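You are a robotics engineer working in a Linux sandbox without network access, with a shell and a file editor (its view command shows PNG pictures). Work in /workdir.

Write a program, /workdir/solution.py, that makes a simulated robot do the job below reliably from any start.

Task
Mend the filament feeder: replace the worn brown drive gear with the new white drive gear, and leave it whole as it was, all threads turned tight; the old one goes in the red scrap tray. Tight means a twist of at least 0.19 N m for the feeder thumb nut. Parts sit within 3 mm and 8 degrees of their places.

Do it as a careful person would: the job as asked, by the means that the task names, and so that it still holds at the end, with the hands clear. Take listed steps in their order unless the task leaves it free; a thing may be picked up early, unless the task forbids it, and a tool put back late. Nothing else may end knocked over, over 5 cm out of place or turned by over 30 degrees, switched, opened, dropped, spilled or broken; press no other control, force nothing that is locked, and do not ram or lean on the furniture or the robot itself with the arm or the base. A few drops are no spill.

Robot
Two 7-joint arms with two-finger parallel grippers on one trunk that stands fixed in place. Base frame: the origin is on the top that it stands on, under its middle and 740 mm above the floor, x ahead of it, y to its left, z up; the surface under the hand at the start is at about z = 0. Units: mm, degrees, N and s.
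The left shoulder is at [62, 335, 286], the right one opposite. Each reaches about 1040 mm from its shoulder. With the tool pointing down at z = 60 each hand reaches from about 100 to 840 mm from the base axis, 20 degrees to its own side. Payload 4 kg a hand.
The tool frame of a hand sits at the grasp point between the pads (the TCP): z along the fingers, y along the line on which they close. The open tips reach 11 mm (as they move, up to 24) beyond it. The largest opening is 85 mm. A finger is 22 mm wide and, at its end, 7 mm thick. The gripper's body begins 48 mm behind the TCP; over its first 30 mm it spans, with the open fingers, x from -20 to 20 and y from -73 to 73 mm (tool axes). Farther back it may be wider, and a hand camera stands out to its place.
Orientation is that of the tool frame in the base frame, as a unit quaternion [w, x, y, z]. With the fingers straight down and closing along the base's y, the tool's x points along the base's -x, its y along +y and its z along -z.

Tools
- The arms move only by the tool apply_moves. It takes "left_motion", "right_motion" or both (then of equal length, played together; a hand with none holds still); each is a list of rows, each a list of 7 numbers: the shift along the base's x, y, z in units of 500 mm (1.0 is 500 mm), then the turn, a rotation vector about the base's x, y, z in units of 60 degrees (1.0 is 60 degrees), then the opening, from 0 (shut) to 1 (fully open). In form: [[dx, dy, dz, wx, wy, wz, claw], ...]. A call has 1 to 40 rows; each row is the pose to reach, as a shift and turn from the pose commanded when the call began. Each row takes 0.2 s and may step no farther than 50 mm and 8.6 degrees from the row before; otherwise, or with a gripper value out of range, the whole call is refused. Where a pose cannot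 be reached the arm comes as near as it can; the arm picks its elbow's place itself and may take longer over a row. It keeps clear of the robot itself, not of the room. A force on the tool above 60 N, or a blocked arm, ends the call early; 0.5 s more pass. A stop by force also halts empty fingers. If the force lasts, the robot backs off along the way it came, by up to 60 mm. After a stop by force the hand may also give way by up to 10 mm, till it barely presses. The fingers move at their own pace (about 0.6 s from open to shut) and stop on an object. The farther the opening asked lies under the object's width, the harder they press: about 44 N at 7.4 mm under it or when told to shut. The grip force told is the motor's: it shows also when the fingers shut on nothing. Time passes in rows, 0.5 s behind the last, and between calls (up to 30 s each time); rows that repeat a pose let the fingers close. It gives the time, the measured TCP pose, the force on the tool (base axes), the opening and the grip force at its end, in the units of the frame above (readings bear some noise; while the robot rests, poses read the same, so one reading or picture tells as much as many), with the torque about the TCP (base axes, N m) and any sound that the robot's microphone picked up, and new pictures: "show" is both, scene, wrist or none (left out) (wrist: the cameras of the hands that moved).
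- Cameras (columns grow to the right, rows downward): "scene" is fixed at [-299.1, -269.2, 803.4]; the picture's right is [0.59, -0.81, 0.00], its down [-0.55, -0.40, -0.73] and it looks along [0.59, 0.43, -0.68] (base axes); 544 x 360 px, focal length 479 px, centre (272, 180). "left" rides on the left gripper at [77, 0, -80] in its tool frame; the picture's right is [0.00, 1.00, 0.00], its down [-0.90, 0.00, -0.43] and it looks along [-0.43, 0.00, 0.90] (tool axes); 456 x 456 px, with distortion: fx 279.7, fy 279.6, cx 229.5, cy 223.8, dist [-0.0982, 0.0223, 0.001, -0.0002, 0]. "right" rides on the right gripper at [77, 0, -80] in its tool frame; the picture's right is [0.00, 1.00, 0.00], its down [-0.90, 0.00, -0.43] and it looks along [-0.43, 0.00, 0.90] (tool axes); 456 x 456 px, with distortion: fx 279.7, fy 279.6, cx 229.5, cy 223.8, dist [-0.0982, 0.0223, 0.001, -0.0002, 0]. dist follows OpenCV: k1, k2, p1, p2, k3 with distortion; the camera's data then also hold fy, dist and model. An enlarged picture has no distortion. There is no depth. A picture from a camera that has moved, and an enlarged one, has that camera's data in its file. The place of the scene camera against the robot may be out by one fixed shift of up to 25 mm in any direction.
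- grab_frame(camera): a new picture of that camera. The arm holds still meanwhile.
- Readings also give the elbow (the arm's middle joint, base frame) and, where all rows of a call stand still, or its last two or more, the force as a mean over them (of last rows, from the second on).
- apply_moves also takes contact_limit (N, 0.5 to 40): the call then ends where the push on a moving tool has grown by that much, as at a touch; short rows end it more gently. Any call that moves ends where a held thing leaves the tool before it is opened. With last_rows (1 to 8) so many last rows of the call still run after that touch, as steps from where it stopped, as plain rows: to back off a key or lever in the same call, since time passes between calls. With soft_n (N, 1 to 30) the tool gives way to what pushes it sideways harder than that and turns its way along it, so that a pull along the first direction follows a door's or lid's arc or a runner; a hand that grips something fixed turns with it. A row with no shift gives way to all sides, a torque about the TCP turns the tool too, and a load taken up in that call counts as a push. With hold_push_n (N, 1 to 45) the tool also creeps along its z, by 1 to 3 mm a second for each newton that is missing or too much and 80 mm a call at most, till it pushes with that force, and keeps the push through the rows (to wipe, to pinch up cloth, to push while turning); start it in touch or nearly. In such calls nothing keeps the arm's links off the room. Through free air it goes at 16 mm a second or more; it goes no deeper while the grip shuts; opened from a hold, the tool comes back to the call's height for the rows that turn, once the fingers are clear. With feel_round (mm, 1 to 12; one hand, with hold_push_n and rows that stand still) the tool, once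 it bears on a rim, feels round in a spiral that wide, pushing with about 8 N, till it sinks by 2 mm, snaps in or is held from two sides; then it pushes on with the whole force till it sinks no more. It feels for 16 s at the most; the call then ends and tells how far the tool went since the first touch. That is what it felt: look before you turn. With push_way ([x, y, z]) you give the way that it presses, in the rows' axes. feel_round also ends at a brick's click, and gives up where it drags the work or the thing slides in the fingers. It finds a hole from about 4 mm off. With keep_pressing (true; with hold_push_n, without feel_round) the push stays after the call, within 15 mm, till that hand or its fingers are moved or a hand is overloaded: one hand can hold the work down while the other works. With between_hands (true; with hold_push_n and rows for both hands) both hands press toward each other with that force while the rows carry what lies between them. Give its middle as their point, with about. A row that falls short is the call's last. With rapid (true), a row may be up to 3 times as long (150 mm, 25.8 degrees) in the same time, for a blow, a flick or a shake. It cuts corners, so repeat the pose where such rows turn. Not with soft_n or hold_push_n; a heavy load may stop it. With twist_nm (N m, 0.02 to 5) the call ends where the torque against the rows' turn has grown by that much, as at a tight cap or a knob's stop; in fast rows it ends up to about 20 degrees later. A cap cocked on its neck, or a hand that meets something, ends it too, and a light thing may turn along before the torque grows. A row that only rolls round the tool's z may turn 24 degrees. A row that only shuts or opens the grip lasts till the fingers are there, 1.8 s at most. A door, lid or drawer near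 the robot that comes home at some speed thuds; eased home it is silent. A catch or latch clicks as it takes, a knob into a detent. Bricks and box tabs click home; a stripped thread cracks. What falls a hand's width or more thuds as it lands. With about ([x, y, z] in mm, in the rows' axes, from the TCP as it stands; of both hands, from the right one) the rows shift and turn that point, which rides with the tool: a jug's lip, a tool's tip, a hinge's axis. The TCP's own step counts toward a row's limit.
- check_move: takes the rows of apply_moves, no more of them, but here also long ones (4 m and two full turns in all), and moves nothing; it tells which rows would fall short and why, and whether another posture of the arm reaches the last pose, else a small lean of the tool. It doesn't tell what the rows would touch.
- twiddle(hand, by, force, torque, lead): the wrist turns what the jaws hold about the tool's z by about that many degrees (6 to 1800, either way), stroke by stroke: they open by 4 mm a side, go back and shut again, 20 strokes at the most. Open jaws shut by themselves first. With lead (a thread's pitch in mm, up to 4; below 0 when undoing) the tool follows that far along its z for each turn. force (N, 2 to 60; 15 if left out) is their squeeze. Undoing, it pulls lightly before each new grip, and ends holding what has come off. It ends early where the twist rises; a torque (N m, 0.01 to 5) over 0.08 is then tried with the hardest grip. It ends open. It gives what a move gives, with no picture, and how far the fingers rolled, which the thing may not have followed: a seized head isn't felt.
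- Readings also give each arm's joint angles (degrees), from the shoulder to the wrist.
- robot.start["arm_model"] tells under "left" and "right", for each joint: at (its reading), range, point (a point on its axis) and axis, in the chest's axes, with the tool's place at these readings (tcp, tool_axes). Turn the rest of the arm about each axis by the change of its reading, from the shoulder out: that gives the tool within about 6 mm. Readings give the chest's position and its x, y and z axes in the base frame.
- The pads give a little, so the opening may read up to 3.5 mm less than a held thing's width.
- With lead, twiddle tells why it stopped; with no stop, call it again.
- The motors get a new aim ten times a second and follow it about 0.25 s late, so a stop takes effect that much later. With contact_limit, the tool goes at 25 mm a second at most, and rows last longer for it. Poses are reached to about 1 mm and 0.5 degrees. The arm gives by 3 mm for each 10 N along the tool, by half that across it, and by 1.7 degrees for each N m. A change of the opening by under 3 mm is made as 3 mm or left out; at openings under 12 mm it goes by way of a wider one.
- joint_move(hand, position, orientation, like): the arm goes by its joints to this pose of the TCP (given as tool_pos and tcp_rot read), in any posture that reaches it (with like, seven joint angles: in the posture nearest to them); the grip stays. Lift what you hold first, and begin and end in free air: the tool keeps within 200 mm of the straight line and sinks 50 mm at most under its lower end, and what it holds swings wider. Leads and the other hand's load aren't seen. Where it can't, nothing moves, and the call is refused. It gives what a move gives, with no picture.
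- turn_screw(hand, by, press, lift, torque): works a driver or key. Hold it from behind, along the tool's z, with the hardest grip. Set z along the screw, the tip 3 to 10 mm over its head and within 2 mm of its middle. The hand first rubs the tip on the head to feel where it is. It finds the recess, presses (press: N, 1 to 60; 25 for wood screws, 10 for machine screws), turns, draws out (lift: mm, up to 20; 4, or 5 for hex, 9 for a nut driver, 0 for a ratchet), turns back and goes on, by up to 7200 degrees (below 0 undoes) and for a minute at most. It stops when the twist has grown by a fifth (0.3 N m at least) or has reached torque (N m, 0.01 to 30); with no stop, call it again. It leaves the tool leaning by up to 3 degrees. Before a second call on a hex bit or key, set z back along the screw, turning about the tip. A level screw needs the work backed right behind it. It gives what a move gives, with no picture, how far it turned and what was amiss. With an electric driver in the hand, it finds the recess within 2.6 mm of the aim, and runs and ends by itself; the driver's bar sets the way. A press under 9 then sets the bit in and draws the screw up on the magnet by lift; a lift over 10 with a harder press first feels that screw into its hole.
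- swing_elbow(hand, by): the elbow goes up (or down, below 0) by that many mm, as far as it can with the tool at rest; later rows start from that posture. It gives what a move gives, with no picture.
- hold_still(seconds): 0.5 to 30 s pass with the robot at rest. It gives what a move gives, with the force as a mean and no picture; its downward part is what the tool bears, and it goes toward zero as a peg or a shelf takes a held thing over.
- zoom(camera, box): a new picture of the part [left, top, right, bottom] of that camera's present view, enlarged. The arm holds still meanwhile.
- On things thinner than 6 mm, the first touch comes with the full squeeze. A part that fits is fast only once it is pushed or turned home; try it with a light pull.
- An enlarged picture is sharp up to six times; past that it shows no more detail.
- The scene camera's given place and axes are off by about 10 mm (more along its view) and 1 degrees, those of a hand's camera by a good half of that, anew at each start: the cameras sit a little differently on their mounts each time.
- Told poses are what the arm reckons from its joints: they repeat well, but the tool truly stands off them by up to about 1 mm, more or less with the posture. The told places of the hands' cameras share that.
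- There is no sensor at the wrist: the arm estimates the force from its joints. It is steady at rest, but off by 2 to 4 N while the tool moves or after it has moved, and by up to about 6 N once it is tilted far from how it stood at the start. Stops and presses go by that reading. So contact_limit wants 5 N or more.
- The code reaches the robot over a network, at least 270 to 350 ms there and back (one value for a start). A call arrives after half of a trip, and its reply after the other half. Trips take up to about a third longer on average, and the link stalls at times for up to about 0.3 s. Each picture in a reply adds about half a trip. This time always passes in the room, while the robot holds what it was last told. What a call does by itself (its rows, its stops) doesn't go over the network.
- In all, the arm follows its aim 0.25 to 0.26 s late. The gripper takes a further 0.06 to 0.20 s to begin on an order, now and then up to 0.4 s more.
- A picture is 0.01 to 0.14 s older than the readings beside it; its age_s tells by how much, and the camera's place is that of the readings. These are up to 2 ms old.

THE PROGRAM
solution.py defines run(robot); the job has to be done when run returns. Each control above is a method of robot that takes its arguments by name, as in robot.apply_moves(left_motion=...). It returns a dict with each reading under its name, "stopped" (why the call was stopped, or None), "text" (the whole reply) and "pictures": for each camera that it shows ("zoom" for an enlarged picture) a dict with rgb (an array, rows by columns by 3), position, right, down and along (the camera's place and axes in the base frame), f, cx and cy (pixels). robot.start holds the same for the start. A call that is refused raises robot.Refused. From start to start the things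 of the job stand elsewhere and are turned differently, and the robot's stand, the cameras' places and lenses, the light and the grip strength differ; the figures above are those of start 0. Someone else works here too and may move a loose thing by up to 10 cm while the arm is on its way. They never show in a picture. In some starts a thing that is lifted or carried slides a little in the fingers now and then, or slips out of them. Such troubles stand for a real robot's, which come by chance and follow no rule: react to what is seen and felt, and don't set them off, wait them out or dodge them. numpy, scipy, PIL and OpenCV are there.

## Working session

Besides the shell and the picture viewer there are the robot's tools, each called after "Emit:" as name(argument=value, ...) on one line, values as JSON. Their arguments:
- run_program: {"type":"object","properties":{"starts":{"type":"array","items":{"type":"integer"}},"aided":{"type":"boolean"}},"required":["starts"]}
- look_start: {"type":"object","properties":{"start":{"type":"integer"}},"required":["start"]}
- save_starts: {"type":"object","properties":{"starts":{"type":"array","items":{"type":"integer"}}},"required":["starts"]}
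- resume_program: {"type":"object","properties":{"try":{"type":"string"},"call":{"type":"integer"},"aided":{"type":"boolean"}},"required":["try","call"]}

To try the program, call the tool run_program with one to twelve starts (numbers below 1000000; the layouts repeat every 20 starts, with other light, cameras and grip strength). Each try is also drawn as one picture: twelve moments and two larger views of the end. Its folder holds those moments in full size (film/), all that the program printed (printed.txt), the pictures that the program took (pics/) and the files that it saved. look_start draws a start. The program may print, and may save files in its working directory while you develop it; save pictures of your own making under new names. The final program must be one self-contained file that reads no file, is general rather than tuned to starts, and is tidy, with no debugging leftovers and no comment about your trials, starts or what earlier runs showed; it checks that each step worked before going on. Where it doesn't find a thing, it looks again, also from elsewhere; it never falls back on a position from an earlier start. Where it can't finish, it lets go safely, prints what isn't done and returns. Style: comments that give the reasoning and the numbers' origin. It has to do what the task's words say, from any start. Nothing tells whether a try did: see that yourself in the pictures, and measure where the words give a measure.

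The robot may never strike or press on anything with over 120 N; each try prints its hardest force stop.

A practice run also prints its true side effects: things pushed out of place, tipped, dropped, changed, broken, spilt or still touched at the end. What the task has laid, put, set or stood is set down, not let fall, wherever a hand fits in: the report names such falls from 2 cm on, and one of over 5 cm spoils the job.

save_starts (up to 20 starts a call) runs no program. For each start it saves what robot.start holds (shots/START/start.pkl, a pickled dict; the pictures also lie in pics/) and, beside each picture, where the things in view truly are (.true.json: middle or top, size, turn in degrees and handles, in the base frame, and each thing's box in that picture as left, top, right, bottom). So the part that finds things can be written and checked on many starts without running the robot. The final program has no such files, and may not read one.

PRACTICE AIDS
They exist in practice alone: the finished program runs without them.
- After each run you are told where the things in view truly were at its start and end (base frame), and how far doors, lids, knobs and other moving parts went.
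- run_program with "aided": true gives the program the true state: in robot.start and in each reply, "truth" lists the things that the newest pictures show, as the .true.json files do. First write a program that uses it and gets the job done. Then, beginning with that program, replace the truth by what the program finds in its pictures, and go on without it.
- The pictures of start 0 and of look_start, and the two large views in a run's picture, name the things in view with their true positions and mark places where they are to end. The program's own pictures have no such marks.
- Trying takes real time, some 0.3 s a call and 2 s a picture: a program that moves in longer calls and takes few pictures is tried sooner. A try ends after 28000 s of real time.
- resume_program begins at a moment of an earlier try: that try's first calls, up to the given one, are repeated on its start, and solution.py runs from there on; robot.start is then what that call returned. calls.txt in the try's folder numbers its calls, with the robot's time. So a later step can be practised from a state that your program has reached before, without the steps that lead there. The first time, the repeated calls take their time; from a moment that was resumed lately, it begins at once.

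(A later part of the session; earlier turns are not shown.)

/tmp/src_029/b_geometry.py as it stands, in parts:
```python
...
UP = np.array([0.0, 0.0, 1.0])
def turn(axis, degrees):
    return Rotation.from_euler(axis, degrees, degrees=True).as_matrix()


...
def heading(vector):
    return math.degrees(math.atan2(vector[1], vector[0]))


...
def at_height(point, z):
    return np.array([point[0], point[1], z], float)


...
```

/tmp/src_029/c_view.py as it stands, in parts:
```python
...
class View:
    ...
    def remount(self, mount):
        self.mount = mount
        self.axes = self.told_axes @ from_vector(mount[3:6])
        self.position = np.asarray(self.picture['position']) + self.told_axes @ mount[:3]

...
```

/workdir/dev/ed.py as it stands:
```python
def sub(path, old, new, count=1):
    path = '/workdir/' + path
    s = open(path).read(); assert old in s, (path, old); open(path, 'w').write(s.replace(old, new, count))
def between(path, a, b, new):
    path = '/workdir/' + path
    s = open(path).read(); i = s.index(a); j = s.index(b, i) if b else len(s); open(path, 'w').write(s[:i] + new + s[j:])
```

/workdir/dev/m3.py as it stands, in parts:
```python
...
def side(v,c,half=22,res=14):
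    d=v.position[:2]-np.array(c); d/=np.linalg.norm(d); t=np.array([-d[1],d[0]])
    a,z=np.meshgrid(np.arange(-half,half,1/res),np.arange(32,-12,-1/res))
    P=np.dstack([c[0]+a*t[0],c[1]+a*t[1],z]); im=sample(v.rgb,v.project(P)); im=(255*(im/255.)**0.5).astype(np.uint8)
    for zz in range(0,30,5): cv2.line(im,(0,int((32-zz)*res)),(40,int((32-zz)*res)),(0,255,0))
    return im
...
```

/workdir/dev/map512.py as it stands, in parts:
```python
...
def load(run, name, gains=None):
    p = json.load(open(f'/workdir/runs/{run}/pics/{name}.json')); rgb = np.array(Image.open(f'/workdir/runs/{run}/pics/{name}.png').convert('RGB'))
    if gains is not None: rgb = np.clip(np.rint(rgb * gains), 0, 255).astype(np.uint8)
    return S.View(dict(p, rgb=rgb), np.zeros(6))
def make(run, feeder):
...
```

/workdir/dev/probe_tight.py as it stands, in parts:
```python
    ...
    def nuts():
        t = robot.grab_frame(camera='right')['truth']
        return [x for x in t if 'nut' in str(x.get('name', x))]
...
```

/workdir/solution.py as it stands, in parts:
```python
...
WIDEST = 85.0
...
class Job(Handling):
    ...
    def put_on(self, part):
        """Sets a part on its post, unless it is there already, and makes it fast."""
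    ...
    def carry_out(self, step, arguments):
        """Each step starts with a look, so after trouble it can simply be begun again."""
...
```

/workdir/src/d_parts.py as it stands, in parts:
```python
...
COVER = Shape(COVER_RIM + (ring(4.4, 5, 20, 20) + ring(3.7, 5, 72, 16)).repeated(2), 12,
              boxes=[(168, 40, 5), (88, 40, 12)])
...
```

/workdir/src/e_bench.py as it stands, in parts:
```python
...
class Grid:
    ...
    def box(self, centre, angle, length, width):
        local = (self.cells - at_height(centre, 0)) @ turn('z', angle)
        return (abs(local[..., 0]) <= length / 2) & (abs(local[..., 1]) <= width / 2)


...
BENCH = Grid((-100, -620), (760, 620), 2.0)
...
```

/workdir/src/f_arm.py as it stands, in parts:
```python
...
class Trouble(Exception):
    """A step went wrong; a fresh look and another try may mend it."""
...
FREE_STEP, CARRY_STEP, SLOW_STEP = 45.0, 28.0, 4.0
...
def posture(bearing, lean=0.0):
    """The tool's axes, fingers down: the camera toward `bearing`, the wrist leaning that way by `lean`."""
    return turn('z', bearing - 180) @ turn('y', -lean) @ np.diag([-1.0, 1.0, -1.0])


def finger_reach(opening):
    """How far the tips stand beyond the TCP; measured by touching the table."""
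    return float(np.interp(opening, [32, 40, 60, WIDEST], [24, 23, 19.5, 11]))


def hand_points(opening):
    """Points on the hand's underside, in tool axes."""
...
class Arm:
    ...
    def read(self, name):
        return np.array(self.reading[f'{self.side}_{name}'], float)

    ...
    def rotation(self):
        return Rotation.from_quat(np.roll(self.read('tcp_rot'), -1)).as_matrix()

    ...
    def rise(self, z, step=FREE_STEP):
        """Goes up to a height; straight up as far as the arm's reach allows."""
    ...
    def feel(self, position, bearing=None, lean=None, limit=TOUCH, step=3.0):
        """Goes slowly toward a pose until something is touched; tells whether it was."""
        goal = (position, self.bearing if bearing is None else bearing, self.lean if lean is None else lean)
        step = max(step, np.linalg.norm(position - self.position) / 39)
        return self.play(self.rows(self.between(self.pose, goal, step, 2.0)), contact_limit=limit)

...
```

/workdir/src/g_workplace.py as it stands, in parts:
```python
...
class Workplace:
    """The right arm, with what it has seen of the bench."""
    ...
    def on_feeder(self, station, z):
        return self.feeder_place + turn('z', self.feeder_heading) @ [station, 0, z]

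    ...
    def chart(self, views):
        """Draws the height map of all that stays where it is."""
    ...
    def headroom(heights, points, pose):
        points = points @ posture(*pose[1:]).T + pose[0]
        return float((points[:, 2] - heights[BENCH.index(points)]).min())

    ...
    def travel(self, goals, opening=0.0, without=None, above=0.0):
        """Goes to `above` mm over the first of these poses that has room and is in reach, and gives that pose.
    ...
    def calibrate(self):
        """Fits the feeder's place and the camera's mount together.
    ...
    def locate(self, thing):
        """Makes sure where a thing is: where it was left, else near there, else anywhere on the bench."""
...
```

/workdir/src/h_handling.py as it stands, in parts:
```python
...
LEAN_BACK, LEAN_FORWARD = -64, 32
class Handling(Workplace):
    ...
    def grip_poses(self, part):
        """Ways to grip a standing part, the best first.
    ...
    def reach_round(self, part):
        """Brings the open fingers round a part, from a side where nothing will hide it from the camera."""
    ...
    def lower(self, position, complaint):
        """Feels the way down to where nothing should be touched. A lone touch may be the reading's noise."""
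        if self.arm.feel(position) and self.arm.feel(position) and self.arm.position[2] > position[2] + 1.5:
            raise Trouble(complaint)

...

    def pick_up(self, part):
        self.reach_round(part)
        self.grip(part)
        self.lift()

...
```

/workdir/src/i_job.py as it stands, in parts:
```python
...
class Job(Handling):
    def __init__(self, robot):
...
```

View /tmp/ov.png

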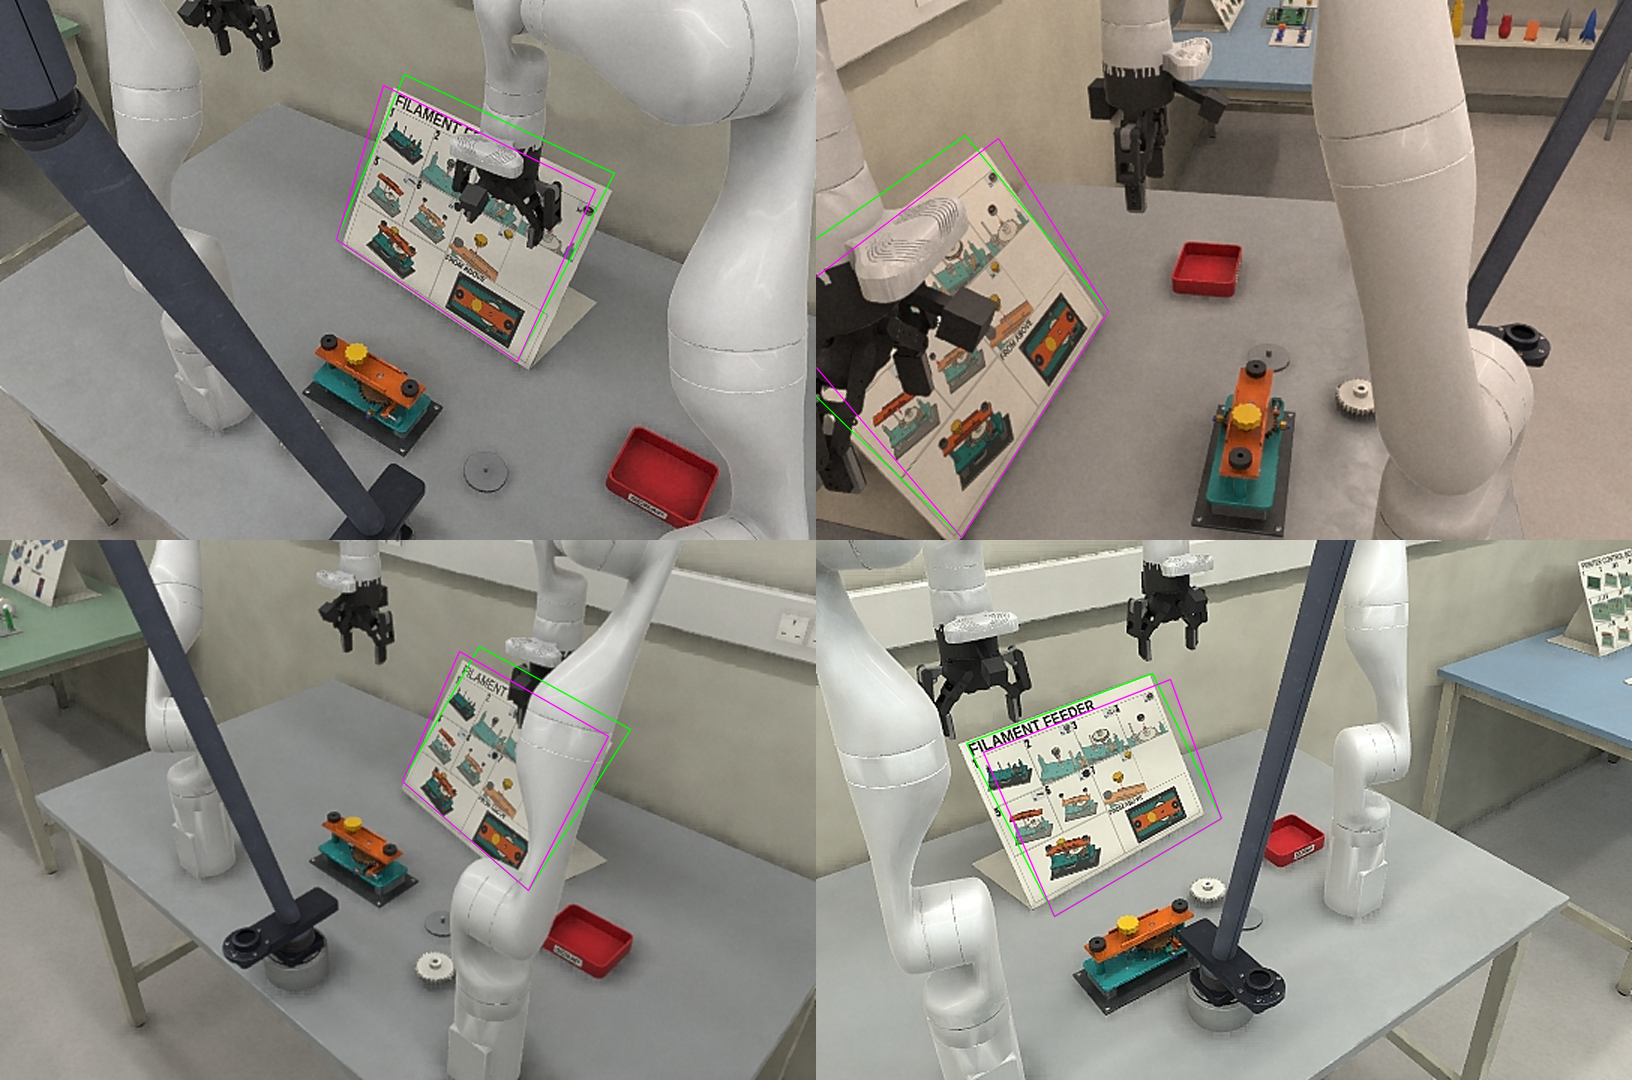

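```bash
cd /workdir; grep -n -i "cover" -B2 -A8 src/d_parts.py | sed -n 1,110p; grep -n "class Thing" -A60 src/d_parts.py; sed -n 60,207p src/f_arm.py
```

```text
30-
31-    def attitudes(self):
32:        """Rotations that cover all the ways in which the thing may come to lie."""
33-        if self.boxes:
34-            return [turn('z', yaw) @ turn('y', pitch) @ turn('x', roll)
35-                    for yaw in range(0, 180, 5) for pitch in (0, -15, 15) for roll in (0, -25, 25)]
36-        return [turn('z', yaw) @ turn('y', tipped) for tipped in range(0, 181, 15)
37-                for yaw in np.linspace(0, 360, 1 + int(23 * math.sin(math.radians(tipped))), endpoint=False)]
38-
39-    def blurred(self):
40-        """The thing as a coarse picture shows it: flutes and teeth melt into plain rims."""
--
61-
62-    def outline(self, view, position, rotation):
63:        """The pixels that the thing covers."""
64-        solids = [np.vstack([ring(radius, z, count=24).points for z in faces]) for radius, *faces in self.full_drums()]
65-        mask = np.zeros(view.rgb.shape[:2], np.uint8)
66-        for points in solids or [self.bulk()]:
67-            pixels = view.project(points @ rotation.T + position)
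68-            if view.inside(pixels).any():
69-                cv2.fillConvexPoly(mask, cv2.convexHull(np.rint(pixels).astype(np.int32)), 1)
70-        return mask > 0
71-
--
119-             + ring(4.1, 0) + ring(8, 0) + ring(27.2, 14, count=60),
120-             32, [(7.7, 0, 14), (27, 14, 22.2), (9.1, 22.2, 32)], 12, in_hand=0.33, radius=31.5)
121:# Rails hide the middle of the cover's long edges.
122:COVER_RIM = frame(168, 40, 5)
123:COVER_RIM = COVER_RIM.only(abs(COVER_RIM.points[:, 0]) > 47)
124:COVER = Shape(COVER_RIM + (ring(4.4, 5, 20, 20) + ring(3.7, 5, 72, 16)).repeated(2), 12,
125-              boxes=[(168, 40, 5), (88, 40, 12)])
126-TRAY = Shape(frame(120, 100, 28), 28, boxes=[(120, 100, 28)])
127-TRAY_FLOOR = 4.0
128-
129:# The feeder's own axes: x along the cover, toward the wheel, from under the cover's middle.
130-WHEEL_TOP = ring(15.2, 103, 20, 40)
131:FEEDER_END = (COVER_RIM.only(COVER_RIM.points[:, 0] > 0).placed([0, 0, 74])
132-              + ring(12, 93, 72) + ring(3.2, 93, 72, 20))
133-FEEDER_PIECES = [WHEEL_TOP, FEEDER_END, FEEDER_END.placed(0, turn('z', 180))]
134-CLOSED_FEEDER = joined(FEEDER_PIECES) + ring(4.4, 79, -20, 24)
135-# Its fixed parts, as boxes (length, width, top) and as posts (x, radius, top).
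136-FEEDER_BOXES = [(190, 100, 7), (176, 72, 34)]
137-FEEDER_POSTS = [(-20, 4, 78), (20, 12, 57), (20, 3, 98), (72, 7, 74), (-72, 7, 74), (72, 3, 86), (-72, 3, 86)]
138-
139-
144:class Thing:
145-    """A loose thing, and where it was last known to be."""
146-
147-    def __init__(self, name, shape, colour):
148-        self.name, self.shape, self.colour = name, shape, colour
149-        self.position, self.rotation = None, np.eye(3)
150-        self.mounted = False  # on its shaft or stud
151-        self.dropped = False  # it left the fingers, so it may lie any way up
152-
153-    @property
154-    def middle(self):
155-        return self.position + self.rotation @ self.shape.middle
156-
157-    @property
158-    def tipped(self):
159-        return tilt(self.rotation) > UPRIGHT
160-
161-    def bulk(self):
162-        return self.shape.bulk() @ self.rotation.T + self.position
163-
164-
165-class Post:
166-    """A shaft or stud at `station` along the feeder, which ends at the height `top`.
167-
168-    The arm's and the camera's errors change with the posture, but they repeat. So
169-    the post's `place` is noted anew when a part is gripped on it, along with the
170-    hand's `bearing`, and parts go back on at that place and bearing.
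171-    """
172-
173-    def __init__(self, station, top):
174-        self.station, self.top = station, top
175-        self.place, self.bearing = None, None
176-
177-
178-class Part(Thing):
179-    """A part of the feeder.
180-
181-    A light push takes its foot down its `post` to `rest`; it is home at `seat`.
182-    It is gripped across `width`, with the fingertips `tips` over its foot.
183-    """
184-
185-    def __init__(self, name, shape, colour, post, rest, seat, width, tips):
186-        super().__init__(name, shape, colour)
187-        self.post, self.rest, self.seat = post, rest, seat
188-        self.width, self.tips = width, tips
189-
190-    @property
191-    def span(self):
192-        """The width that the fingers take: a turned part that has tipped over is gripped by its widest rim."""
193-        return 2 * self.shape.radius if self.tipped and self.shape.drums else self.width
194-
195-
196-def best_pose(shape, view, position, rotations, shifts):
197-    """Of these rotations about the thing's middle, and these shifts, the pose that matches best."""
198-    middle = position + rotations[0] @ shape.middle
199-    best = (-1.0, position, rotations[0])
200-    for rotation in rotations:
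201-        foot = middle - rotation @ shape.middle
202-        wires = shape.seen_from(view, foot, rotation)
203-        if len(wires.points) >= 20:
204-            scores = view.match(wires.placed(foot, rotation), shifts)
    @property
    def position(self):
        return self.read('tool_pos')

    @property
    def rotation(self):
        return Rotation.from_quat(np.roll(self.read('tcp_rot'), -1)).as_matrix()

    @property
    def width(self):
        return float(self.read('gripper_width'))

    @property
    def bearing(self):
        """Counted on past a full turn as the wrist is: joint 7 is about the bearing less the arm's heading."""
        wrist = heading(self.position - self.foot) + self.read('joint angles')[6]
        return wrist + wrap(heading(self.rotation[:, 1]) + 90 - wrist)

    @property
    def lean(self):
        local = posture(self.bearing).T @ self.rotation[:, 2]
        return -math.degrees(math.atan2(local[0], local[2]))

    def unwound(self, bearing, position):
        """This bearing within the wrist's range at `position`, or None near the range's ends (175)."""
        ahead = heading(position - self.foot)
        return ahead + wrap(bearing - ahead) if abs(wrap(bearing - ahead)) < 165 else None

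    def call(self, control, **arguments):
        try:
            self.reading = getattr(self.robot, control)(**arguments)
        except self.robot.Refused as refusal:
            raise Trouble(refusal) from refusal
        self.heard += ' '.join(line for line in self.reading['text'].splitlines() if line.startswith('heard'))
        return self.reading

    def rows(self, poses):
        """Rows for a list of (position, bearing, lean)."""
        rows = []
        for position, bearing, lean in poses:
            turned = to_vector(posture(bearing, lean) @ self.rotation.T)
            if abs(turned[2] - (bearing - self.bearing)) > 180:
                # Past half a turn the shortest rotation vector points the wrong way round.
                turned *= 1 - 360 / np.linalg.norm(turned)
            rows.append([*map(float, (position - self.position) / 500), *map(float, turned / 60), self.opening / WIDEST])
        return rows

    @staticmethod
    def between(start, end, step, turn_step):
        """Poses from after `start` up to `end`."""
        count = math.ceil(max(np.linalg.norm(end[0] - start[0]) / step, 1e-3,
                              math.hypot(end[1] - start[1], end[2] - start[2]) / turn_step))
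        return [tuple(a + (b - a) * k / count for a, b in zip(start, end)) for k in range(1, count + 1)]

    @property
    def pose(self):
        return self.position, self.bearing, self.lean

    def play(self, rows, **options):
        """Runs rows; tells whether a touch that was asked for ended them."""
        # A hand that was pushed out of its posture gets back into it by steps of under 8.6 degrees.
        count = math.ceil(60 * np.linalg.norm(rows[0][3:6]) / 8.5)
        rows = ([[value * k / count for value in rows[0][:6]] + rows[0][6:] for k in range(1, count)] + rows)[:40]
        stopped = self.call('apply_moves', **{f'{self.side}_motion': rows}, **options)['stopped']
        if stopped and 'as much as was asked' not in stopped:
            raise Trouble(stopped)
        return bool(stopped)

    def move(self, position, bearing=None, lean=None, step=FREE_STEP, tolerance=1.5):
        """Goes straight to a pose.

        After a push the commanded pose lies deeper than the measured one, and an
        unreachable pose is missed silently, so the move is repeated until it holds.
        """
        goal = (np.asarray(position, float), self.bearing if bearing is None else bearing,
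                self.lean if lean is None else lean)
        arrivals = 0
        while arrivals < 3:
            poses = self.between(self.pose, goal, step, 7.5)
            # A row's turn is a rotation vector, so a call stays under half a turn.
            count = 20 if abs(goal[1] - self.bearing) > 150 else 40
            before = self.pose
            self.play(self.rows(poses[:count]))
            stuck = np.linalg.norm(self.position - before[0]) < 5 and abs(self.bearing - before[1]) < 5
            arrivals += len(poses) <= count or stuck
            miss = np.linalg.norm(self.position - goal[0])
            twist = np.linalg.norm(to_vector(posture(*goal[1:]) @ self.rotation.T))
            if miss <= tolerance and twist <= tolerance:
                return
        if max(miss, twist) > max(tolerance, 2.0):
            raise OutOfReach(f'the {self.side} hand stays {miss:.0f} mm and {twist:.0f} degrees short of its aim')

    def rise(self, z, step=FREE_STEP):
        """Goes up to a height; straight up as far as the arm's reach allows."""
        try:
            if z > self.position[2] + 1:
                self.move(at_height(self.position, z), step=step)
        except OutOfReach:
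            # Low down it is a lean that ends the reach. Higher up, over all but the leaflet, the hand may also
            # come in to between 300 and 520 mm from the arm's foot, where it reaches every height.
            span = gap(self.position, self.foot)
            share = np.clip(span, 300, 520) / span if self.position[2] > 150 else 1.0
            self.move(at_height(self.foot + share * (self.position - self.foot), z), lean=0.0, step=step)

    def feel(self, position, bearing=None, lean=None, limit=TOUCH, step=3.0):
        """Goes slowly toward a pose until something is touched; tells whether it was."""
        goal = (position, self.bearing if bearing is None else bearing, self.lean if lean is None else lean)
        step = max(step, np.linalg.norm(position - self.position) / 39)
        return self.play(self.rows(self.between(self.pose, goal, step, 2.0)), contact_limit=limit)

    def nudge(self, shift):
        """Shifts the commanded pose, so that the pull on something that holds adds up from call to call."""
        self.play([[*map(float, shift / 500), 0.0, 0.0, 0.0, self.opening / WIDEST]] * 2)

    def push(self, force, seconds):
        self.play([[0.0] * 6 + [self.opening / WIDEST]] * round(5 * seconds), hold_push_n=force)

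    def set_fingers(self, opening):
        self.opening = opening
        self.play([[0.0] * 6 + [opening / WIDEST]] * 2)

    def tidy_elbow(self):
        """Brings the elbow back up once it has wandered aside (joint 3), before a joint runs into its end."""
        # With joints 1 and 3 each half a turn on, the arm stands the same.
        if abs(wrap(self.read('joint angles')[2], 180)) > 50:
            self.call('swing_elbow', hand=self.side, by=200)

    @property
    def flipped(self):
        """Whether the shoulder or the wrist has gone over to its mirror posture, in which the joints' ends lie ahead."""
        joints = self.read('joint angles')
        # In the plain posture joint 1 points at the hand and joint 3 is near zero; in the mirror both are half a turn on.
        shoulder = max(abs(wrap(joints[0] - heading(self.position - self.foot))), abs(joints[2])) > 100
        return shoulder or (abs(joints[4]) > 90 and joints[5] < 0)

    def unflip(self):
        """Goes by the joints to a pose ahead of the shoulder, so high that the tool may sink 50 mm on its way."""
        self.rise(TALL + 100)
        self.call('joint_move', hand=self.side, position=at_height(self.foot + [330, 0, 0], TALL + 100).tolist(),
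                  orientation=np.roll(Rotation.from_matrix(posture(90)).as_quat(), 1).tolist(),
                  like=[0, 5, 0, 85, 0, 90, 90])

    def can_go(self, waypoints):
        """Whether the arm follows these poses from where it is."""
        poses = [self.pose]
        for waypoint in waypoints:
            poses += self.between(poses[-1], waypoint, 150, 45)
        return 'every row is in reach' in self.robot.check_move(**{f'{self.side}_motion': self.rows(poses[1:])})['text']
```

View /workdir/runs/047_start512/pics/409_zoom.png

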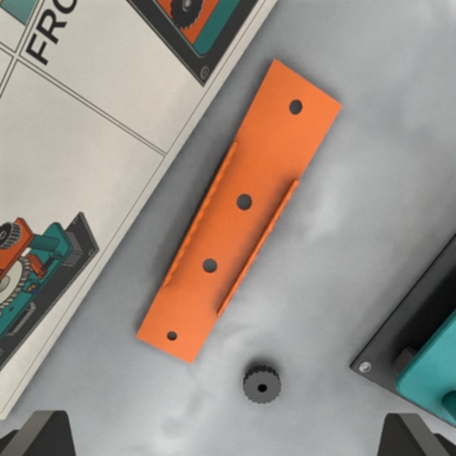

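```bash
cd /workdir; cp -r src dev/src_v3; cat > /tmp/edit2.py <<'EOF'
exec(open('/workdir/dev/ed.py').read())
sub('src/h_handling.py', """    def pick_up(self, part):
        self.reach_round(part)
""", '''    def has_room(self, part, shift=0.0, margin=2):
        """Whether the hand gets round a standing part, or would if the part lay `shift` away."""
        heights, points = self.heights(margin, part), hand_points(part.width + 20)
        return any(self.headroom(heights, points, (position + shift, bearing, lean)) > -0.5
                   for position, bearing, lean in self.grip_poses(part))

    def slide_clear(self, cover):
        """Draws the cover sideways by one of its rails, away from something tall that lies along it.

        To grip it across, the hand needs 73 mm to each side. Turned a quarter round and leaning
        away, it needs no more than the cover's own width, and its fingertips fit between the rails.
        """
        length, width, plate = cover.shape.boxes[0]
        heights, opening = self.heights(2, cover), 30

        def covered(shift):
            return BENCH.box(cover.position + shift, heading(cover.rotation[:, 0]), length, width)

        shifts = [distance * side * cover.rotation[:, 1] for distance in (20, 30, 40, 50) for side in (1, -1)]
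        shifts = [shift for shift in shifts if not self.fixed[covered(shift)].any() and self.has_room(cover, shift, 8)]
        if not shifts:
            raise Trouble(f'the {cover.name} is hemmed in')
        # The shortest way that is free; failing that, one that only pushes another loose part along.
        shift = min(shifts, key=lambda shift: heights[covered(shift)].any())
        # The fingers are 22 mm wide and the rails 34 apart, so the first 6 mm of the stroke are idle.
        stroke = shift * (1 + 6 / np.linalg.norm(shift))

        def poses():
            for lean in range(0, LEAN_FORWARD + 1, 8):
                # The tips' lower corner stays 2 mm over the plate, 5 mm under the rails' tops.
                tips = cover.position + (plate + 2 + 11 * math.sin(math.radians(lean))) * UP
                for attitude in ((heading(shift), lean), (heading(-shift), -lean)):
                    position = tips - finger_reach(opening) * posture(*attitude)[:, 2]
                    if self.headroom(heights, hand_points(opening), (position + stroke, *attitude)) > 0:
                        yield position, *attitude

        start, _, _ = self.travel(poses(), opening, without=cover, above=cover.shape.height + 6)
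        self.lower(start, f'the fingers met something before they were between the rails of the {cover.name}')
        # The cover weighs next to nothing: twice the reading's error in motion means that it has run into something.
        self.arm.feel(start + stroke, limit=12)
        cover.position = cover.position + shift + at_height(self.arm.position - start - stroke, 0)
        self.arm.rise(start[2] + cover.shape.height + 6, SLOW_STEP)
        self.locate(cover)

    def pick_up(self, part):
        if part.shape is COVER and part.position[2] < 1 and not part.tipped and not self.has_room(part):
            self.slide_clear(part)
        self.reach_round(part)
''')
EOF
python3 /tmp/edit2.py; grep -n "^TOUCH\|^SLOW_STEP\|^FREE_STEP\|^CARRY_STEP\|TOUCH =" -B2 src/*.py | head -20
cat src/*.py > dev/solution_v4.py; awk 'length>125' dev/solution_v4.py; python3 --version
cat > dev/state512.py <<'EOF'
# Rebuilds the job's knowledge at call 365 of try 047_start512 from that try's own pictures, for a resume test.
import sys, pickle, zlib, base64; sys.argv = [sys.argv[0], '/workdir/dev/solution_v4.py']
exec(open('/workdir/dev/map512.py').read().split("if __name__")[0])
run = '047_start512'
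J, views, gains, names = make(run, (185, 150))
zs = iter(['037', '042', '047', '052', '057', '062', '067'])
J.travel = lambda *a, **k: None
J.camera = types.SimpleNamespace(close=lambda *a: load(run, next(zs) + '_zoom', gains), mount=None)
print(J.calibrate(), J.feeder_place, J.feeder_heading, J.camera.mount)
for v in views: v.remount(J.camera.mount)
J.chart(views)
m = pickle.load(open('/workdir/shots/12/start.pkl', 'rb'))['arm_model']
st = dict(fixed=J.fixed.astype(np.int16).tolist(), place=J.feeder_place.tolist(), heading=float(J.feeder_heading), mount=J.camera.mount.tolist(), gains=gains.tolist(),
          model={s: {'point': [list(map(float, m[s]['point'][0]))]} for s in ('left', 'right')})
extra = '''
import pickle as _p, zlib as _z, base64 as _b
_ST = _p.loads(_z.decompress(_b.b64decode(%r)))
def _setup(job):
    job.fixed = np.array(_ST['fixed'], np.float32); job.feeder_place = np.array(_ST['place']); job.feeder_heading = _ST['heading']
    job.camera.mount = np.array(_ST['mount']); job.camera.gains = np.array(_ST['gains'])
    for part in (job.wheel, *job.nuts, job.cover, job.bearing, job.old_gear):
        part.post.place = job.on_feeder(part.post.station, 0)
    R = turn('z', -90)
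    for t, p in ((job.wheel, (260, 0, 0)), (job.nuts[0], (281, 282, 0)), (job.nuts[1], (269, -60, 0)), (job.cover, (349, 211, 0)),
                 (job.old_gear, (300, -250, 4)), (job.tray, (300, -250, 0)), (job.new_gear, (185, 130, 34)), (job.bearing, (185, 130, 66))):
        t.position, t.rotation = np.array(p, float), R
    job.new_gear.mounted = job.bearing.mounted = True
''' % base64.b64encode(zlib.compress(pickle.dumps(st, 2)))
open('/workdir/dev/state512_extra.py', 'w').write(extra)
# Dry run of the planning.
exec(extra, S.__dict__)
job = S.Job.__new__(S.Job)
S.Workplace.__init__ = lambda self, robot: None
S.Job.__init__(job, None); job.camera = types.SimpleNamespace(); job.held = None
S._setup(job); job.cover.rotation = S.turn('z', -89)
def fake(goals, opening, without, above):
    T = job.heights(2, without)
    ok = [(np.round(g[0]).tolist(), round(g[1]), g[2], round(job.headroom(T, S.hand_points(opening), g))) for g in goals]
    print('   ', [g[1:] for g in ok if g[3] > -.5]); raise S.Trouble('planned')
job.travel = fake
for x, y, a in ((349, 211, -89), (330, 211, -89), (320, 211, -90), (360, 211, -92), (368, 180, -98), (355, 100, -98), (258, 150, -90), (265, 100, -90), (300, 130, -90), (110, -240, -60)):
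    job.cover.position, job.cover.rotation = np.array([x, y, 0.]), S.turn('z', a)
    print(x, y, a, 'room', job.has_room(job.cover))
    if not job.has_room(job.cover):
        try: job.slide_clear(job.cover)
        except S.Trouble as t: print('   ', t)
EOF
python3 dev/state512.py
```

```text
src/f_arm.py-15-WIDEST = 85.0
src/f_arm.py-16-# Rows take 0.2 s: steps in mm a row.
src/f_arm.py:17:FREE_STEP, CARRY_STEP, SLOW_STEP = 45.0, 28.0, 4.0
src/f_arm.py-18-# The force reading is off by up to 4 N in motion, so a touch is told from 6.5 N.
src/f_arm.py:19:TOUCH = 6.5
Python 3.13.15
True [185.26034044 150.13553837   0.        ] -89.95338017293582 [ 1.24523736  6.3502856   5.10610333  0.23235663 -0.45412455 -0.33069585]
349 211 -89 room False
    [(-179, 8, 7), (1, -32, 7)]
    planned
330 211 -89 room False
    [(-179, 0, 7), (1, -24, 7), (1, -32, 7)]
    planned
320 211 -90 room True
360 211 -92 room False
    []
    planned
368 180 -98 room False
    []
    planned
355 100 -98 room False
    []
    planned
258 150 -90 room False
    [(-180, -8, 7), (-180, -16, 7)]
    planned
265 100 -90 room False
    [(-180, 0, 7), (-180, -8, 7), (-180, -16, 7)]
    planned
300 130 -90 room True
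110 -240 -60 room True
```

```bash
cd /workdir; python3 - <<'EOF'
exec(open('/workdir/dev/ed.py').read())
sub('src/h_handling.py', """            for lean in range(0, LEAN_FORWARD + 1, 8):
                # The tips' lower corner stays""", """            for lean in range(0, LEAN_FORWARD + 1, 4):
                # The tips' lower corner stays""")
EOF
cat src/*.py > dev/solution_v4.py; python3 dev/state512.py
cat > dev/test512.py <<'EOF'
class _Proxy:
    def __init__(self, robot):
        self._r = robot; self.Refused = robot.Refused
        r = robot.hold_still(seconds=0.5); p = robot.grab_frame(camera='right')
        self.start = dict(r, pictures=p['pictures'], arm_model=_ST['model'])
    def __getattr__(self, name):
        f = getattr(self._r, name)
        def call(**k):
            r = f(**k)
            if name == 'apply_moves' and 'contact_limit' in k:
                print('  feel', k['contact_limit'], r['right_tool_pos'], r['right_ft_force'], r['stopped'])
            return r
        return call
def _show(job, robot, tag):
    t = robot.grab_frame(camera='scene').get('truth', [])
    print(tag, 'pose', np.round(job.arm.position), round(job.arm.bearing), round(job.arm.lean), 'believed', np.round(job.cover.position),
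          [(x['name'][:12], x['centre'], x['yaw'], x['tilt']) for x in t if any(k in x['name'] for k in ('cover', 'nut', 'leaf'))])
def run(robot):
    job = Job(_Proxy(robot)); _setup(job); job.arm.opening = WIDEST
    feel = job.arm.feel
    def spy(*a, **k):
        if k.get('limit') == 12: _show(job, robot, 'before stroke')
        out = feel(*a, **k)
        if k.get('limit') == 12: _show(job, robot, 'after stroke')
        return out
    job.arm.feel = spy
    def step(part):
        try: job.put_on(part)
        except Trouble as t: print('trouble:', t); raise
    try: job.carry_out(step, (job.cover,))
    except Trouble as t: print('gave up', t)
    _show(job, robot, 'end')
EOF
cat dev/solution_v4.py dev/state512_extra.py dev/test512.py > solution.py; python3 -m py_compile solution.py
```

```text
True [185.26034044 150.13553837   0.        ] -89.95338017293582 [ 1.24523736  6.3502856   5.10610333  0.23235663 -0.45412455 -0.33069585]
349 211 -89 room False
    [(-179, 8, 7), (1, -28, 7), (1, -32, 7)]
    planned
330 211 -89 room False
    [(-179, 0, 7), (-179, 4, 7), (1, -20, 3), (1, -24, 7), (1, -28, 7), (1, -32, 7)]
    planned
320 211 -90 room True
360 211 -92 room False
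    []
    planned
368 180 -98 room False
    []
    planned
355 100 -98 room False
    []
    planned
258 150 -90 room False
    [(-180, -4, 5), (-180, -8, 7), (-180, -12, 7), (-180, -16, 7)]
    planned
265 100 -90 room False
    [(-180, 0, 7), (-180, -4, 7), (-180, -8, 7), (-180, -12, 7), (-180, -16, 7)]
    planned
300 130 -90 room True
110 -240 -60 room True
```

Emit:
resume_program(try="047_start512", call=373, aided=true)

```text
start 512: the program ran to its end; ended at 972 s after 50 calls; force stops 0; side effects: none; picture: runs/048_start512/film.png
truly, at the start (base frame, mm): orange gear cover middle [185.0, 150.0, 80.0], turned -90.0 degrees; feeder thumb nut middle [185.0, 222.0, 86.0], turned -90.0 degrees; feeder thumb nut middle [185.0, 78.0, 86.0], turned -90.0 degrees; yellow feed wheel middle [185.0, 170.0, 94.0], turned -90.0 degrees; worn brown drive gear middle [185.0, 130.0, 50.0], turned -90.0 degrees; red scrap tray inside top [300.0, -250.0, 4.0], turned -90.0 degrees; leaflet middle [489.0, 179.0, 133.0], turned -98.0 degrees; gear peg middle [180.0, -50.0, 9.0], turned -90.0 degrees; red scrap tray middle [300.0, -250.0, 14.0], turned -90.0 degrees
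truly, at the end (base frame, mm): new white drive gear middle [185.0, 130.0, 50.0], turned 131.0 degrees; orange gear cover middle [186.0, 150.0, 80.0], turned 90.0 degrees; feeder thumb nut middle [281.0, 282.0, 7.0], turned 90.0 degrees; feeder thumb nut middle [269.0, -60.0, 7.0], turned 86.0 degrees; yellow feed wheel middle [260.0, 0.0, 10.0], turned -90.0 degrees; worn brown drive gear middle [300.0, -250.0, 20.0], turned -94.0 degrees; red scrap tray inside top [300.0, -250.0, 4.0], turned -90.0 degrees; gear peg middle [180.0, -50.0, 9.0], turned -90.0 degrees; leaflet middle [489.0, 179.0, 133.0], turned -98.0 degrees; red scrap tray middle [300.0, -250.0, 14.0], turned -90.0 degrees
  feel 6.5 [337.5, 210.4, 33.5] [-0.6, 0.8, 0.5] None
before stroke pose [338. 210.  34.] 1 -32 believed [350. 211.   0.] [('orange gear ', [349.0, 211.0, 6.0], -89.0, 0), ('feeder thumb', [281.0, 282.0, 7.0], 90.0, 0), ('feeder thumb', [269.0, -60.0, 7.0], 86.0, 0), ('leaflet', [489.0, 179.0, 133.0], -98.0, 0)]
  feel 12 [300.3, 209.7, 33.2] [1.1, 1.6, 0.3] None
after stroke pose [300. 210.  33.] 1 -32 believed [350. 211.   0.] [('orange gear ', [317.0, 210.0, 6.0], -89.0, 0), ('feeder thumb', [281.0, 282.0, 7.0], 90.0, 0), ('leaflet', [489.0, 179.0, 133.0], -98.0, 0)]
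  feel 6.5 [318.1, 211.3, 24.9] [-0.3, 1.1, -0.4] None
  feel 6.5 [185.5, 150.3, 98.6] [1.3, 2.7, -0.4] stopped in row 12 (right hand): the force on the tool changed by as much as was asked; the commanded pose now lies on the row's line, as far along as the tool got
end pose [185. 150. 165.] 240 0 believed [185. 150.  74.] [('orange gear ', [186.0, 150.0, 80.0], 90.0, 0), ('feeder thumb', [281.0, 282.0, 7.0], 90.0, 0), ('feeder thumb', [269.0, -60.0, 7.0], 86.0, 0), ('leaflet', [489.0, 179.0, 133.0], -98.0, 0)]
```

```bash
cd /workdir; cp dev/solution_final_v3.py solution.py
```

```text
(no output)
```

```bash
cd /workdir; cat dev/wrap.py | head -70; for f in runs/044_*/log.txt runs/041_*/log.txt; do echo "== $f"; grep -i "cover" $f | grep -E "accept True|grip|let_go" | cut -c1-200 | sed -n '1,3p;$p'; done | head -60
```

```text
# ---- development logging only (never part of the final file) ----
import pickle as _pk, traceback as _tb, functools as _ft
_log = open('log.txt', 'w'); _S = {'depth': 0, 'truth': {}, 'robot': None, 'clock': 0, 'n': 0, 'pics': []}
def L(*a):
    _log.write('%7.1f c%03d ' % (_S['clock'], _S['n']) + '  ' * _S['depth'] + ' '.join(str(x) for x in a) + '\n'); _log.flush()
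def _f(x):
    if isinstance(x, Thing): return x.name
    if isinstance(x, np.ndarray): return str(np.round(x, 2).tolist()) if x.size <= 6 else 'R(h%.1f t%.1f)' % (heading(x[:, 0]), tilt(x)) if x.shape == (3, 3) else '..'
    if isinstance(x, (float, np.floating)): return '%.2f' % x
    if isinstance(x, tuple): return '(' + ' '.join(_f(y) for y in x) + ')'
    if isinstance(x, (int, str, bool, np.bool_, type(None))): return str(x)
    return '.'
class _Spy:
    def __init__(s, r): s._r = r; s.start = r.start; s.Refused = r.Refused
    def __getattr__(s, name):
        def call(**kw):
            r = getattr(s._r, name)(**kw); _S['n'] += 1
            _S['clock'] = r.get('clock', _S['clock'])
            if 'truth' in r and r.get('pictures'): _S['truth'] = r['truth']
            if r.get('pictures'): _S['pics'].append((_S['n'], {k: {a: b for a, b in p.items()} for k, p in r['pictures'].items()}, r.get('truth')))
            extra = [l for l in r['text'].split('\n') if l.startswith(('heard', 'stopped', 'fingers rolled'))]
            if name == 'check_move' and 'every row' not in r['text']: L('check:', r['text'][:160].replace('\n', ' '))
            if name in ('swing_elbow',): L(name, r.get('right_tool_pos'), r.get('right_joint angles'))
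            if name == 'twiddle' or extra or 'hold_push_n' in kw:
                L(name, {k: v for k, v in kw.items() if 'motion' not in k}, r.get('right_tool_pos'), 'w', r.get('right_gripper_width'), 'F', r.get('right_ft_force'), 'T', r.get('right_wrist_torque'), [e[:110] for e in extra if 'as much as was asked' not in e] or 'touch')
            return r
        return call
_KEY = {'feed wheel': 'wheel', 'gear cover': 'cover', 'thrust bearing': 'bearing', 'brown drive gear': 'brown', 'white drive gear': 'white', 'scrap tray': 'scrap'}
def _true(thing):
    k = _KEY.get(thing.name, 'nut')
    return ' TRUE ' + str([(t['centre'], t['yaw'], t.get('tilt')) for t in _S['truth'] if k in t['name'] and 'centre' in t]) if _S['truth'] else ''
def _trace(cls, name, after=None, quiet=False):
    f = getattr(cls, name)
    @_ft.wraps(f)
    def g(self, *a, **k):
        if not quiet: L(name, *[_f(x) for x in a]); _S['depth'] += 1
        try: r = f(self, *a, **k)
        except Trouble as t:
            if not getattr(t, 'said', 0): L('TROUBLE', t); t.said = 1
            raise
        finally:
            if not quiet: _S['depth'] -= 1
        if after: L('=', name, after(self, r, *a))
        return r
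    setattr(cls, name, g)
_fit = fit_pose
def fit_pose(shape, views, *a, **k):
    r = _fit(shape, views, *a, **k); _S['match'] = r[0]; _S.setdefault('matches', []).append(round(r[0], 2)); return r
def _ms():
    m = _S.get('matches'); _S['matches'] = []; return str(m)
_trace(Arm, 'unflip')
for _n in ('take_off', 'put_on', 'scrap', 'get_ready', 'free_hand', 'locate', 'search', 'lift', 'press', 'survey', 'set_down', 'ease_bearing', 'see_lying'): _trace(Job, _n)
_trace(Job, 'calibrate', lambda s, r: '%s mount %s feeder %s %.2f' % (r, _f(s.camera.mount), _f(s.feeder_place), s.feeder_heading), True)
_any = any_pose
def any_pose(shape, colour, views, near):
    import time; t = time.time(); r = _any(shape, colour, views, near); L('any_pose %.1fs near %s' % (time.time() - t, _f(near)))
    _S.setdefault('any', []).append((_S['n'], [k for k, v in globals().items() if v is shape][0], [(v.picture, v.mount.copy()) for v in views], near, _S['truth'])); return r
_trace(Job, 'accept', lambda s, r, t, v, m, p, R: '%s %s m%.2f mid %s %s' % (r, t.name, m, _f(p + R @ t.shape.middle), _f(R)) + _true(t) + _ms()[:0], True)
def _inhand(s):
    k = _KEY.get(s.held.name, 'nut'); mid = s.held_pose()[0] + s.held_pose()[1] @ s.held.shape.middle
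    c = [t for t in _S['truth'] if k in t['name'] and 'centre' in t]
    if not c: return ''
    t = min(c, key=lambda t: np.linalg.norm(np.array(t['centre']) - mid))
    return ' TRUEHOLD %s tilt %s' % (np.round((np.array(t['centre']) - s.arm.position) @ s.arm.rotation, 1).tolist(), t.get('tilt'))
_trace(Job, 'measure_hold', lambda s, r: '%s %s %s mid %s lean %.1f w %.1f F %.0f m0 %.2f' % (r, s.held.name, _ms(), _f(s.hold_position + s.hold_rotation @ s.held.shape.middle), s.hold_lean, s.arm.width, s.arm.read('grasp_force'), s.camera.mount[0]) + _inhand(s), True)
_trace(Job, 'grip', lambda s, r, p: 'post %s' % _f(p.post.place), True)
_trace(Job, 'slide_on', lambda s, r, p: 'foot %s' % _f(s.held_pose()[0]))
_trace(Job, 'travel', lambda s, r, *a: _f(r) + ' J ' + str(s.arm.read('joint angles').round().tolist()), True)
== runs/044_start340/log.txt
  635.2 c173     = accept True gear cover m0.70 mid [184.5, 200.09, 80.0] R(h89.9 t0.0) TRUE [([185.0, 200.0, 80.0], -90.0, 0)]
  861.5 c353     = accept True gear cover m0.77 mid [420.78, -159.95, 6.0] R(h90.1 t0.0) TRUE [([420.0, -160.0, 6.0], -90.0, 0)]
  894.0 c376   = accept True gear cover m0.70 mid [184.76, 199.88, 78.84] R(h89.5 t0.0) TRUE [([185.0, 200.0, 80.0], -90.0, 0)]
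  894.0 c376   = accept True gear cover m0.70 mid [184.76, 199.88, 78.84] R(h89.5 t0.0) TRUE [([185.0, 200.0, 80.0], -90.0, 0)]
== runs/044_start342/log.txt
  651.0 c168     = accept True gear cover m0.67 mid [234.63, 199.41, 80.0] R(h90.1 t0.0) TRUE [([235.0, 200.0, 80.0], -90.0, 0)]
  892.6 c346     = accept True gear cover m0.75 mid [130.45, 140.45, 6.0] R(h90.4 t0.0) TRUE [([131.0, 141.0, 6.0], -90.0, 0)]
  922.7 c369   = accept True gear cover m0.67 mid [234.47, 199.34, 80.01] R(h89.9 t0.0) TRUE [([235.0, 200.0, 80.0], -90.0, 0)]
  922.7 c369   = accept True gear cover m0.67 mid [234.47, 199.34, 80.01] R(h89.9 t0.0) TRUE [([235.0, 200.0, 80.0], -90.0, 0)]
== runs/044_start343/log.txt
  621.8 c167     = accept True gear cover m0.68 mid [235.1, 150.64, 80.0] R(h90.0 t0.0) TRUE [([235.0, 150.0, 80.0], -90.0, 0)]
  839.4 c335     = accept True gear cover m0.73 mid [119.36, 140.76, 6.0] R(h89.8 t0.0) TRUE [([119.0, 140.0, 6.0], -90.0, 0)]
  885.5 c369   = accept True gear cover m0.69 mid [235.3, 150.32, 80.68] R(h89.7 t0.0) TRUE [([235.0, 149.0, 80.0], -90.0, 0)]
  885.5 c369   = accept True gear cover m0.69 mid [235.3, 150.32, 80.68] R(h89.7 t0.0) TRUE [([235.0, 149.0, 80.0], -90.0, 0)]
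== runs/044_start347/log.txt
  635.5 c171     = accept True gear cover m0.72 mid [235.42, 48.83, 80.0] R(h90.0 t0.0) TRUE [([235.0, 50.0, 80.0], -90.0, 0)]
  862.3 c340     = accept True gear cover m0.76 mid [129.9, 139.69, 6.0] R(h89.7 t0.0) TRUE [([129.0, 141.0, 6.0], -90.0, 0)]
  892.9 c363   = accept True gear cover m0.71 mid [235.4, 49.22, 79.25] R(h90.1 t0.0) TRUE [([235.0, 50.0, 80.0], -90.0, 0)]
  892.9 c363   = accept True gear cover m0.71 mid [235.4, 49.22, 79.25] R(h90.1 t0.0) TRUE [([235.0, 50.0, 80.0], -90.0, 0)]
== runs/044_start349/log.txt
  666.1 c173     = accept True gear cover m0.67 mid [234.78, 198.5, 80.0] R(h90.0 t0.0) TRUE [([235.0, 200.0, 80.0], -90.0, 0)]
  942.1 c367     = accept True gear cover m0.74 mid [340.23, 239.46, 6.0] R(h89.9 t0.0) TRUE [([340.0, 241.0, 6.0], -90.0, 0)]
  974.0 c390   = accept True gear cover m0.69 mid [235.23, 198.66, 79.5] R(h90.4 t0.0) TRUE [([235.0, 200.0, 80.0], -90.0, 0)]
  974.0 c390   = accept True gear cover m0.69 mid [235.23, 198.66, 79.5] R(h90.4 t0.0) TRUE [([235.0, 200.0, 80.0], -90.0, 0)]
== runs/044_start351/log.txt
  629.5 c169     = accept True gear cover m0.71 mid [235.0, 150.07, 80.0] R(h90.0 t0.0) TRUE [([235.0, 150.0, 80.0], -90.0, 0)]
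  875.6 c347     = accept True gear cover m0.78 mid [380.45, -29.58, 6.0] R(h89.7 t0.0) TRUE [([381.0, -30.0, 6.0], -90.0, 0)]
  904.7 c368   = accept True gear cover m0.73 mid [234.83, 150.35, 79.3] R(h90.2 t0.0) TRUE [([235.0, 150.0, 80.0], -90.0, 0)]
  904.7 c368   = accept True gear cover m0.73 mid [234.83, 150.35, 79.3] R(h90.2 t0.0) TRUE [([235.0, 150.0, 80.0], -90.0, 0)]
== runs/044_start352/log.txt
  625.9 c170     = accept True gear cover m0.73 mid [185.42, 150.75, 80.0] R(h90.0 t0.0) TRUE [([185.0, 150.0, 80.0], -90.0, 0)]
  864.7 c351     = accept True gear cover m0.79 mid [300.15, 161.25, 6.0] R(h90.0 t0.0) TRUE [([300.0, 160.0, 6.0], -90.0, 0)]
  893.4 c374   = accept True gear cover m0.74 mid [185.37, 150.46, 79.06] R(h89.8 t0.0) TRUE [([186.0, 150.0, 80.0], -90.0, 0)]
  893.4 c374   = accept True gear cover m0.74 mid [185.37, 150.46, 79.06] R(h89.8 t0.0) TRUE [([186.0, 150.0, 80.0], -90.0, 0)]
== runs/044_start358/log.txt
  613.9 c169     = accept True gear cover m0.67 mid [185.06, 50.65, 80.0] R(h89.9 t0.0) TRUE [([185.0, 50.0, 80.0], -90.0, 0)]
  839.6 c340     = accept True gear cover m0.73 mid [300.41, 50.66, 6.0] R(h90.3 t0.0) TRUE [([300.0, 50.0, 6.0], -90.0, 0)]
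  868.3 c363   = accept True gear cover m0.66 mid [185.0, 50.62, 81.24] R(h89.9 t0.0) TRUE [([185.0, 50.0, 80.0], -90.0, 0)]
  868.3 c363   = accept True gear cover m0.66 mid [185.0, 50.62, 81.24] R(h89.9 t0.0) TRUE [([185.0, 50.0, 80.0], -90.0, 0)]
== runs/041_start316/log.txt
  642.5 c185     = accept True gear cover m0.70 mid [236.37, 49.46, 80.0] R(h89.9 t0.0) TRUE [([235.0, 50.0, 80.0], -90.0, 0)]
  885.1 c375     = accept True gear cover m0.77 mid [350.1, 49.49, 6.0] R(h89.3 t0.0) TRUE [([350.0, 50.0, 6.0], -91.0, 0)]
  913.8 c396   = accept True gear cover m0.70 mid [235.66, 49.66, 78.9] R(h90.3 t0.0) TRUE [([235.0, 50.0, 80.0], -90.0, 0)]
  913.8 c396   = accept True gear cover m0.70 mid [235.66, 49.66, 78.9] R(h90.3 t0.0) TRUE [([235.0, 50.0, 80.0], -90.0, 0)]
== runs/041_start325/log.txt
  601.5 c167     = accept True gear cover m0.69 mid [134.31, 50.05, 80.0] R(h90.2 t0.0) TRUE [([135.0, 50.0, 80.0], -90.0, 0)]
  855.9 c362     = accept True gear cover m0.76 mid [289.3, 220.23, 6.0] R(h90.7 t0.0) TRUE [([291.0, 220.0, 6.0], -90.0, 0)]
  885.3 c383   = accept True gear cover m0.69 mid [134.47, 50.36, 81.0] R(h90.2 t0.0) TRUE [([135.0, 50.0, 80.0], -90.0, 0)]
  885.3 c383   = accept True gear cover m0.69 mid [134.47, 50.36, 81.0] R(h90.2 t0.0) TRUE [([135.0, 50.0, 80.0], -90.0, 0)]
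== runs/041_start328/log.txt
  647.7 c177     = accept True gear cover m0.67 mid [235.23, 99.65, 80.0] R(h90.0 t0.0) TRUE [([235.0, 100.0, 80.0], -90.0, 0)]
  886.6 c362     = accept True gear cover m0.75 mid [340.18, 150.4, 6.0] R(h89.5 t0.0) TRUE [([340.0, 151.0, 6.0], -90.0, 0)]
  917.2 c385   = accept True gear cover m0.70 mid [235.36, 99.65, 79.18] R(h90.4 t0.0) TRUE [([235.0, 100.0, 80.0], -90.0, 0)]
  917.2 c385   = accept True gear cover m0.70 mid [235.36, 99.65, 79.18] R(h90.4 t0.0) TRUE [([235.0, 100.0, 80.0], -90.0, 0)]
== runs/041_start336/log.txt
  636.8 c178     = accept True gear cover m0.71 mid [234.66, 49.21, 80.0] R(h90.1 t0.0) TRUE [([235.0, 50.0, 80.0], -90.0, 0)]
  974.1 c446     = accept True gear cover m0.77 mid [130.13, 139.43, 6.0] R(h90.0 t0.0) TRUE [([131.0, 141.0, 6.0], -90.0, 0)]
 1001.5 c467   = accept True gear cover m0.73 mid [234.73, 50.02, 80.52] R(h90.0 t0.0) TRUE [([236.0, 50.0, 80.0], -90.0, 0)]
 1001.5 c467   = accept True gear cover m0.73 mid [234.73, 50.02, 80.52] R(h90.0 t0.0) TRUE [([236.0, 50.0, 80.0], -90.0, 0)]
```

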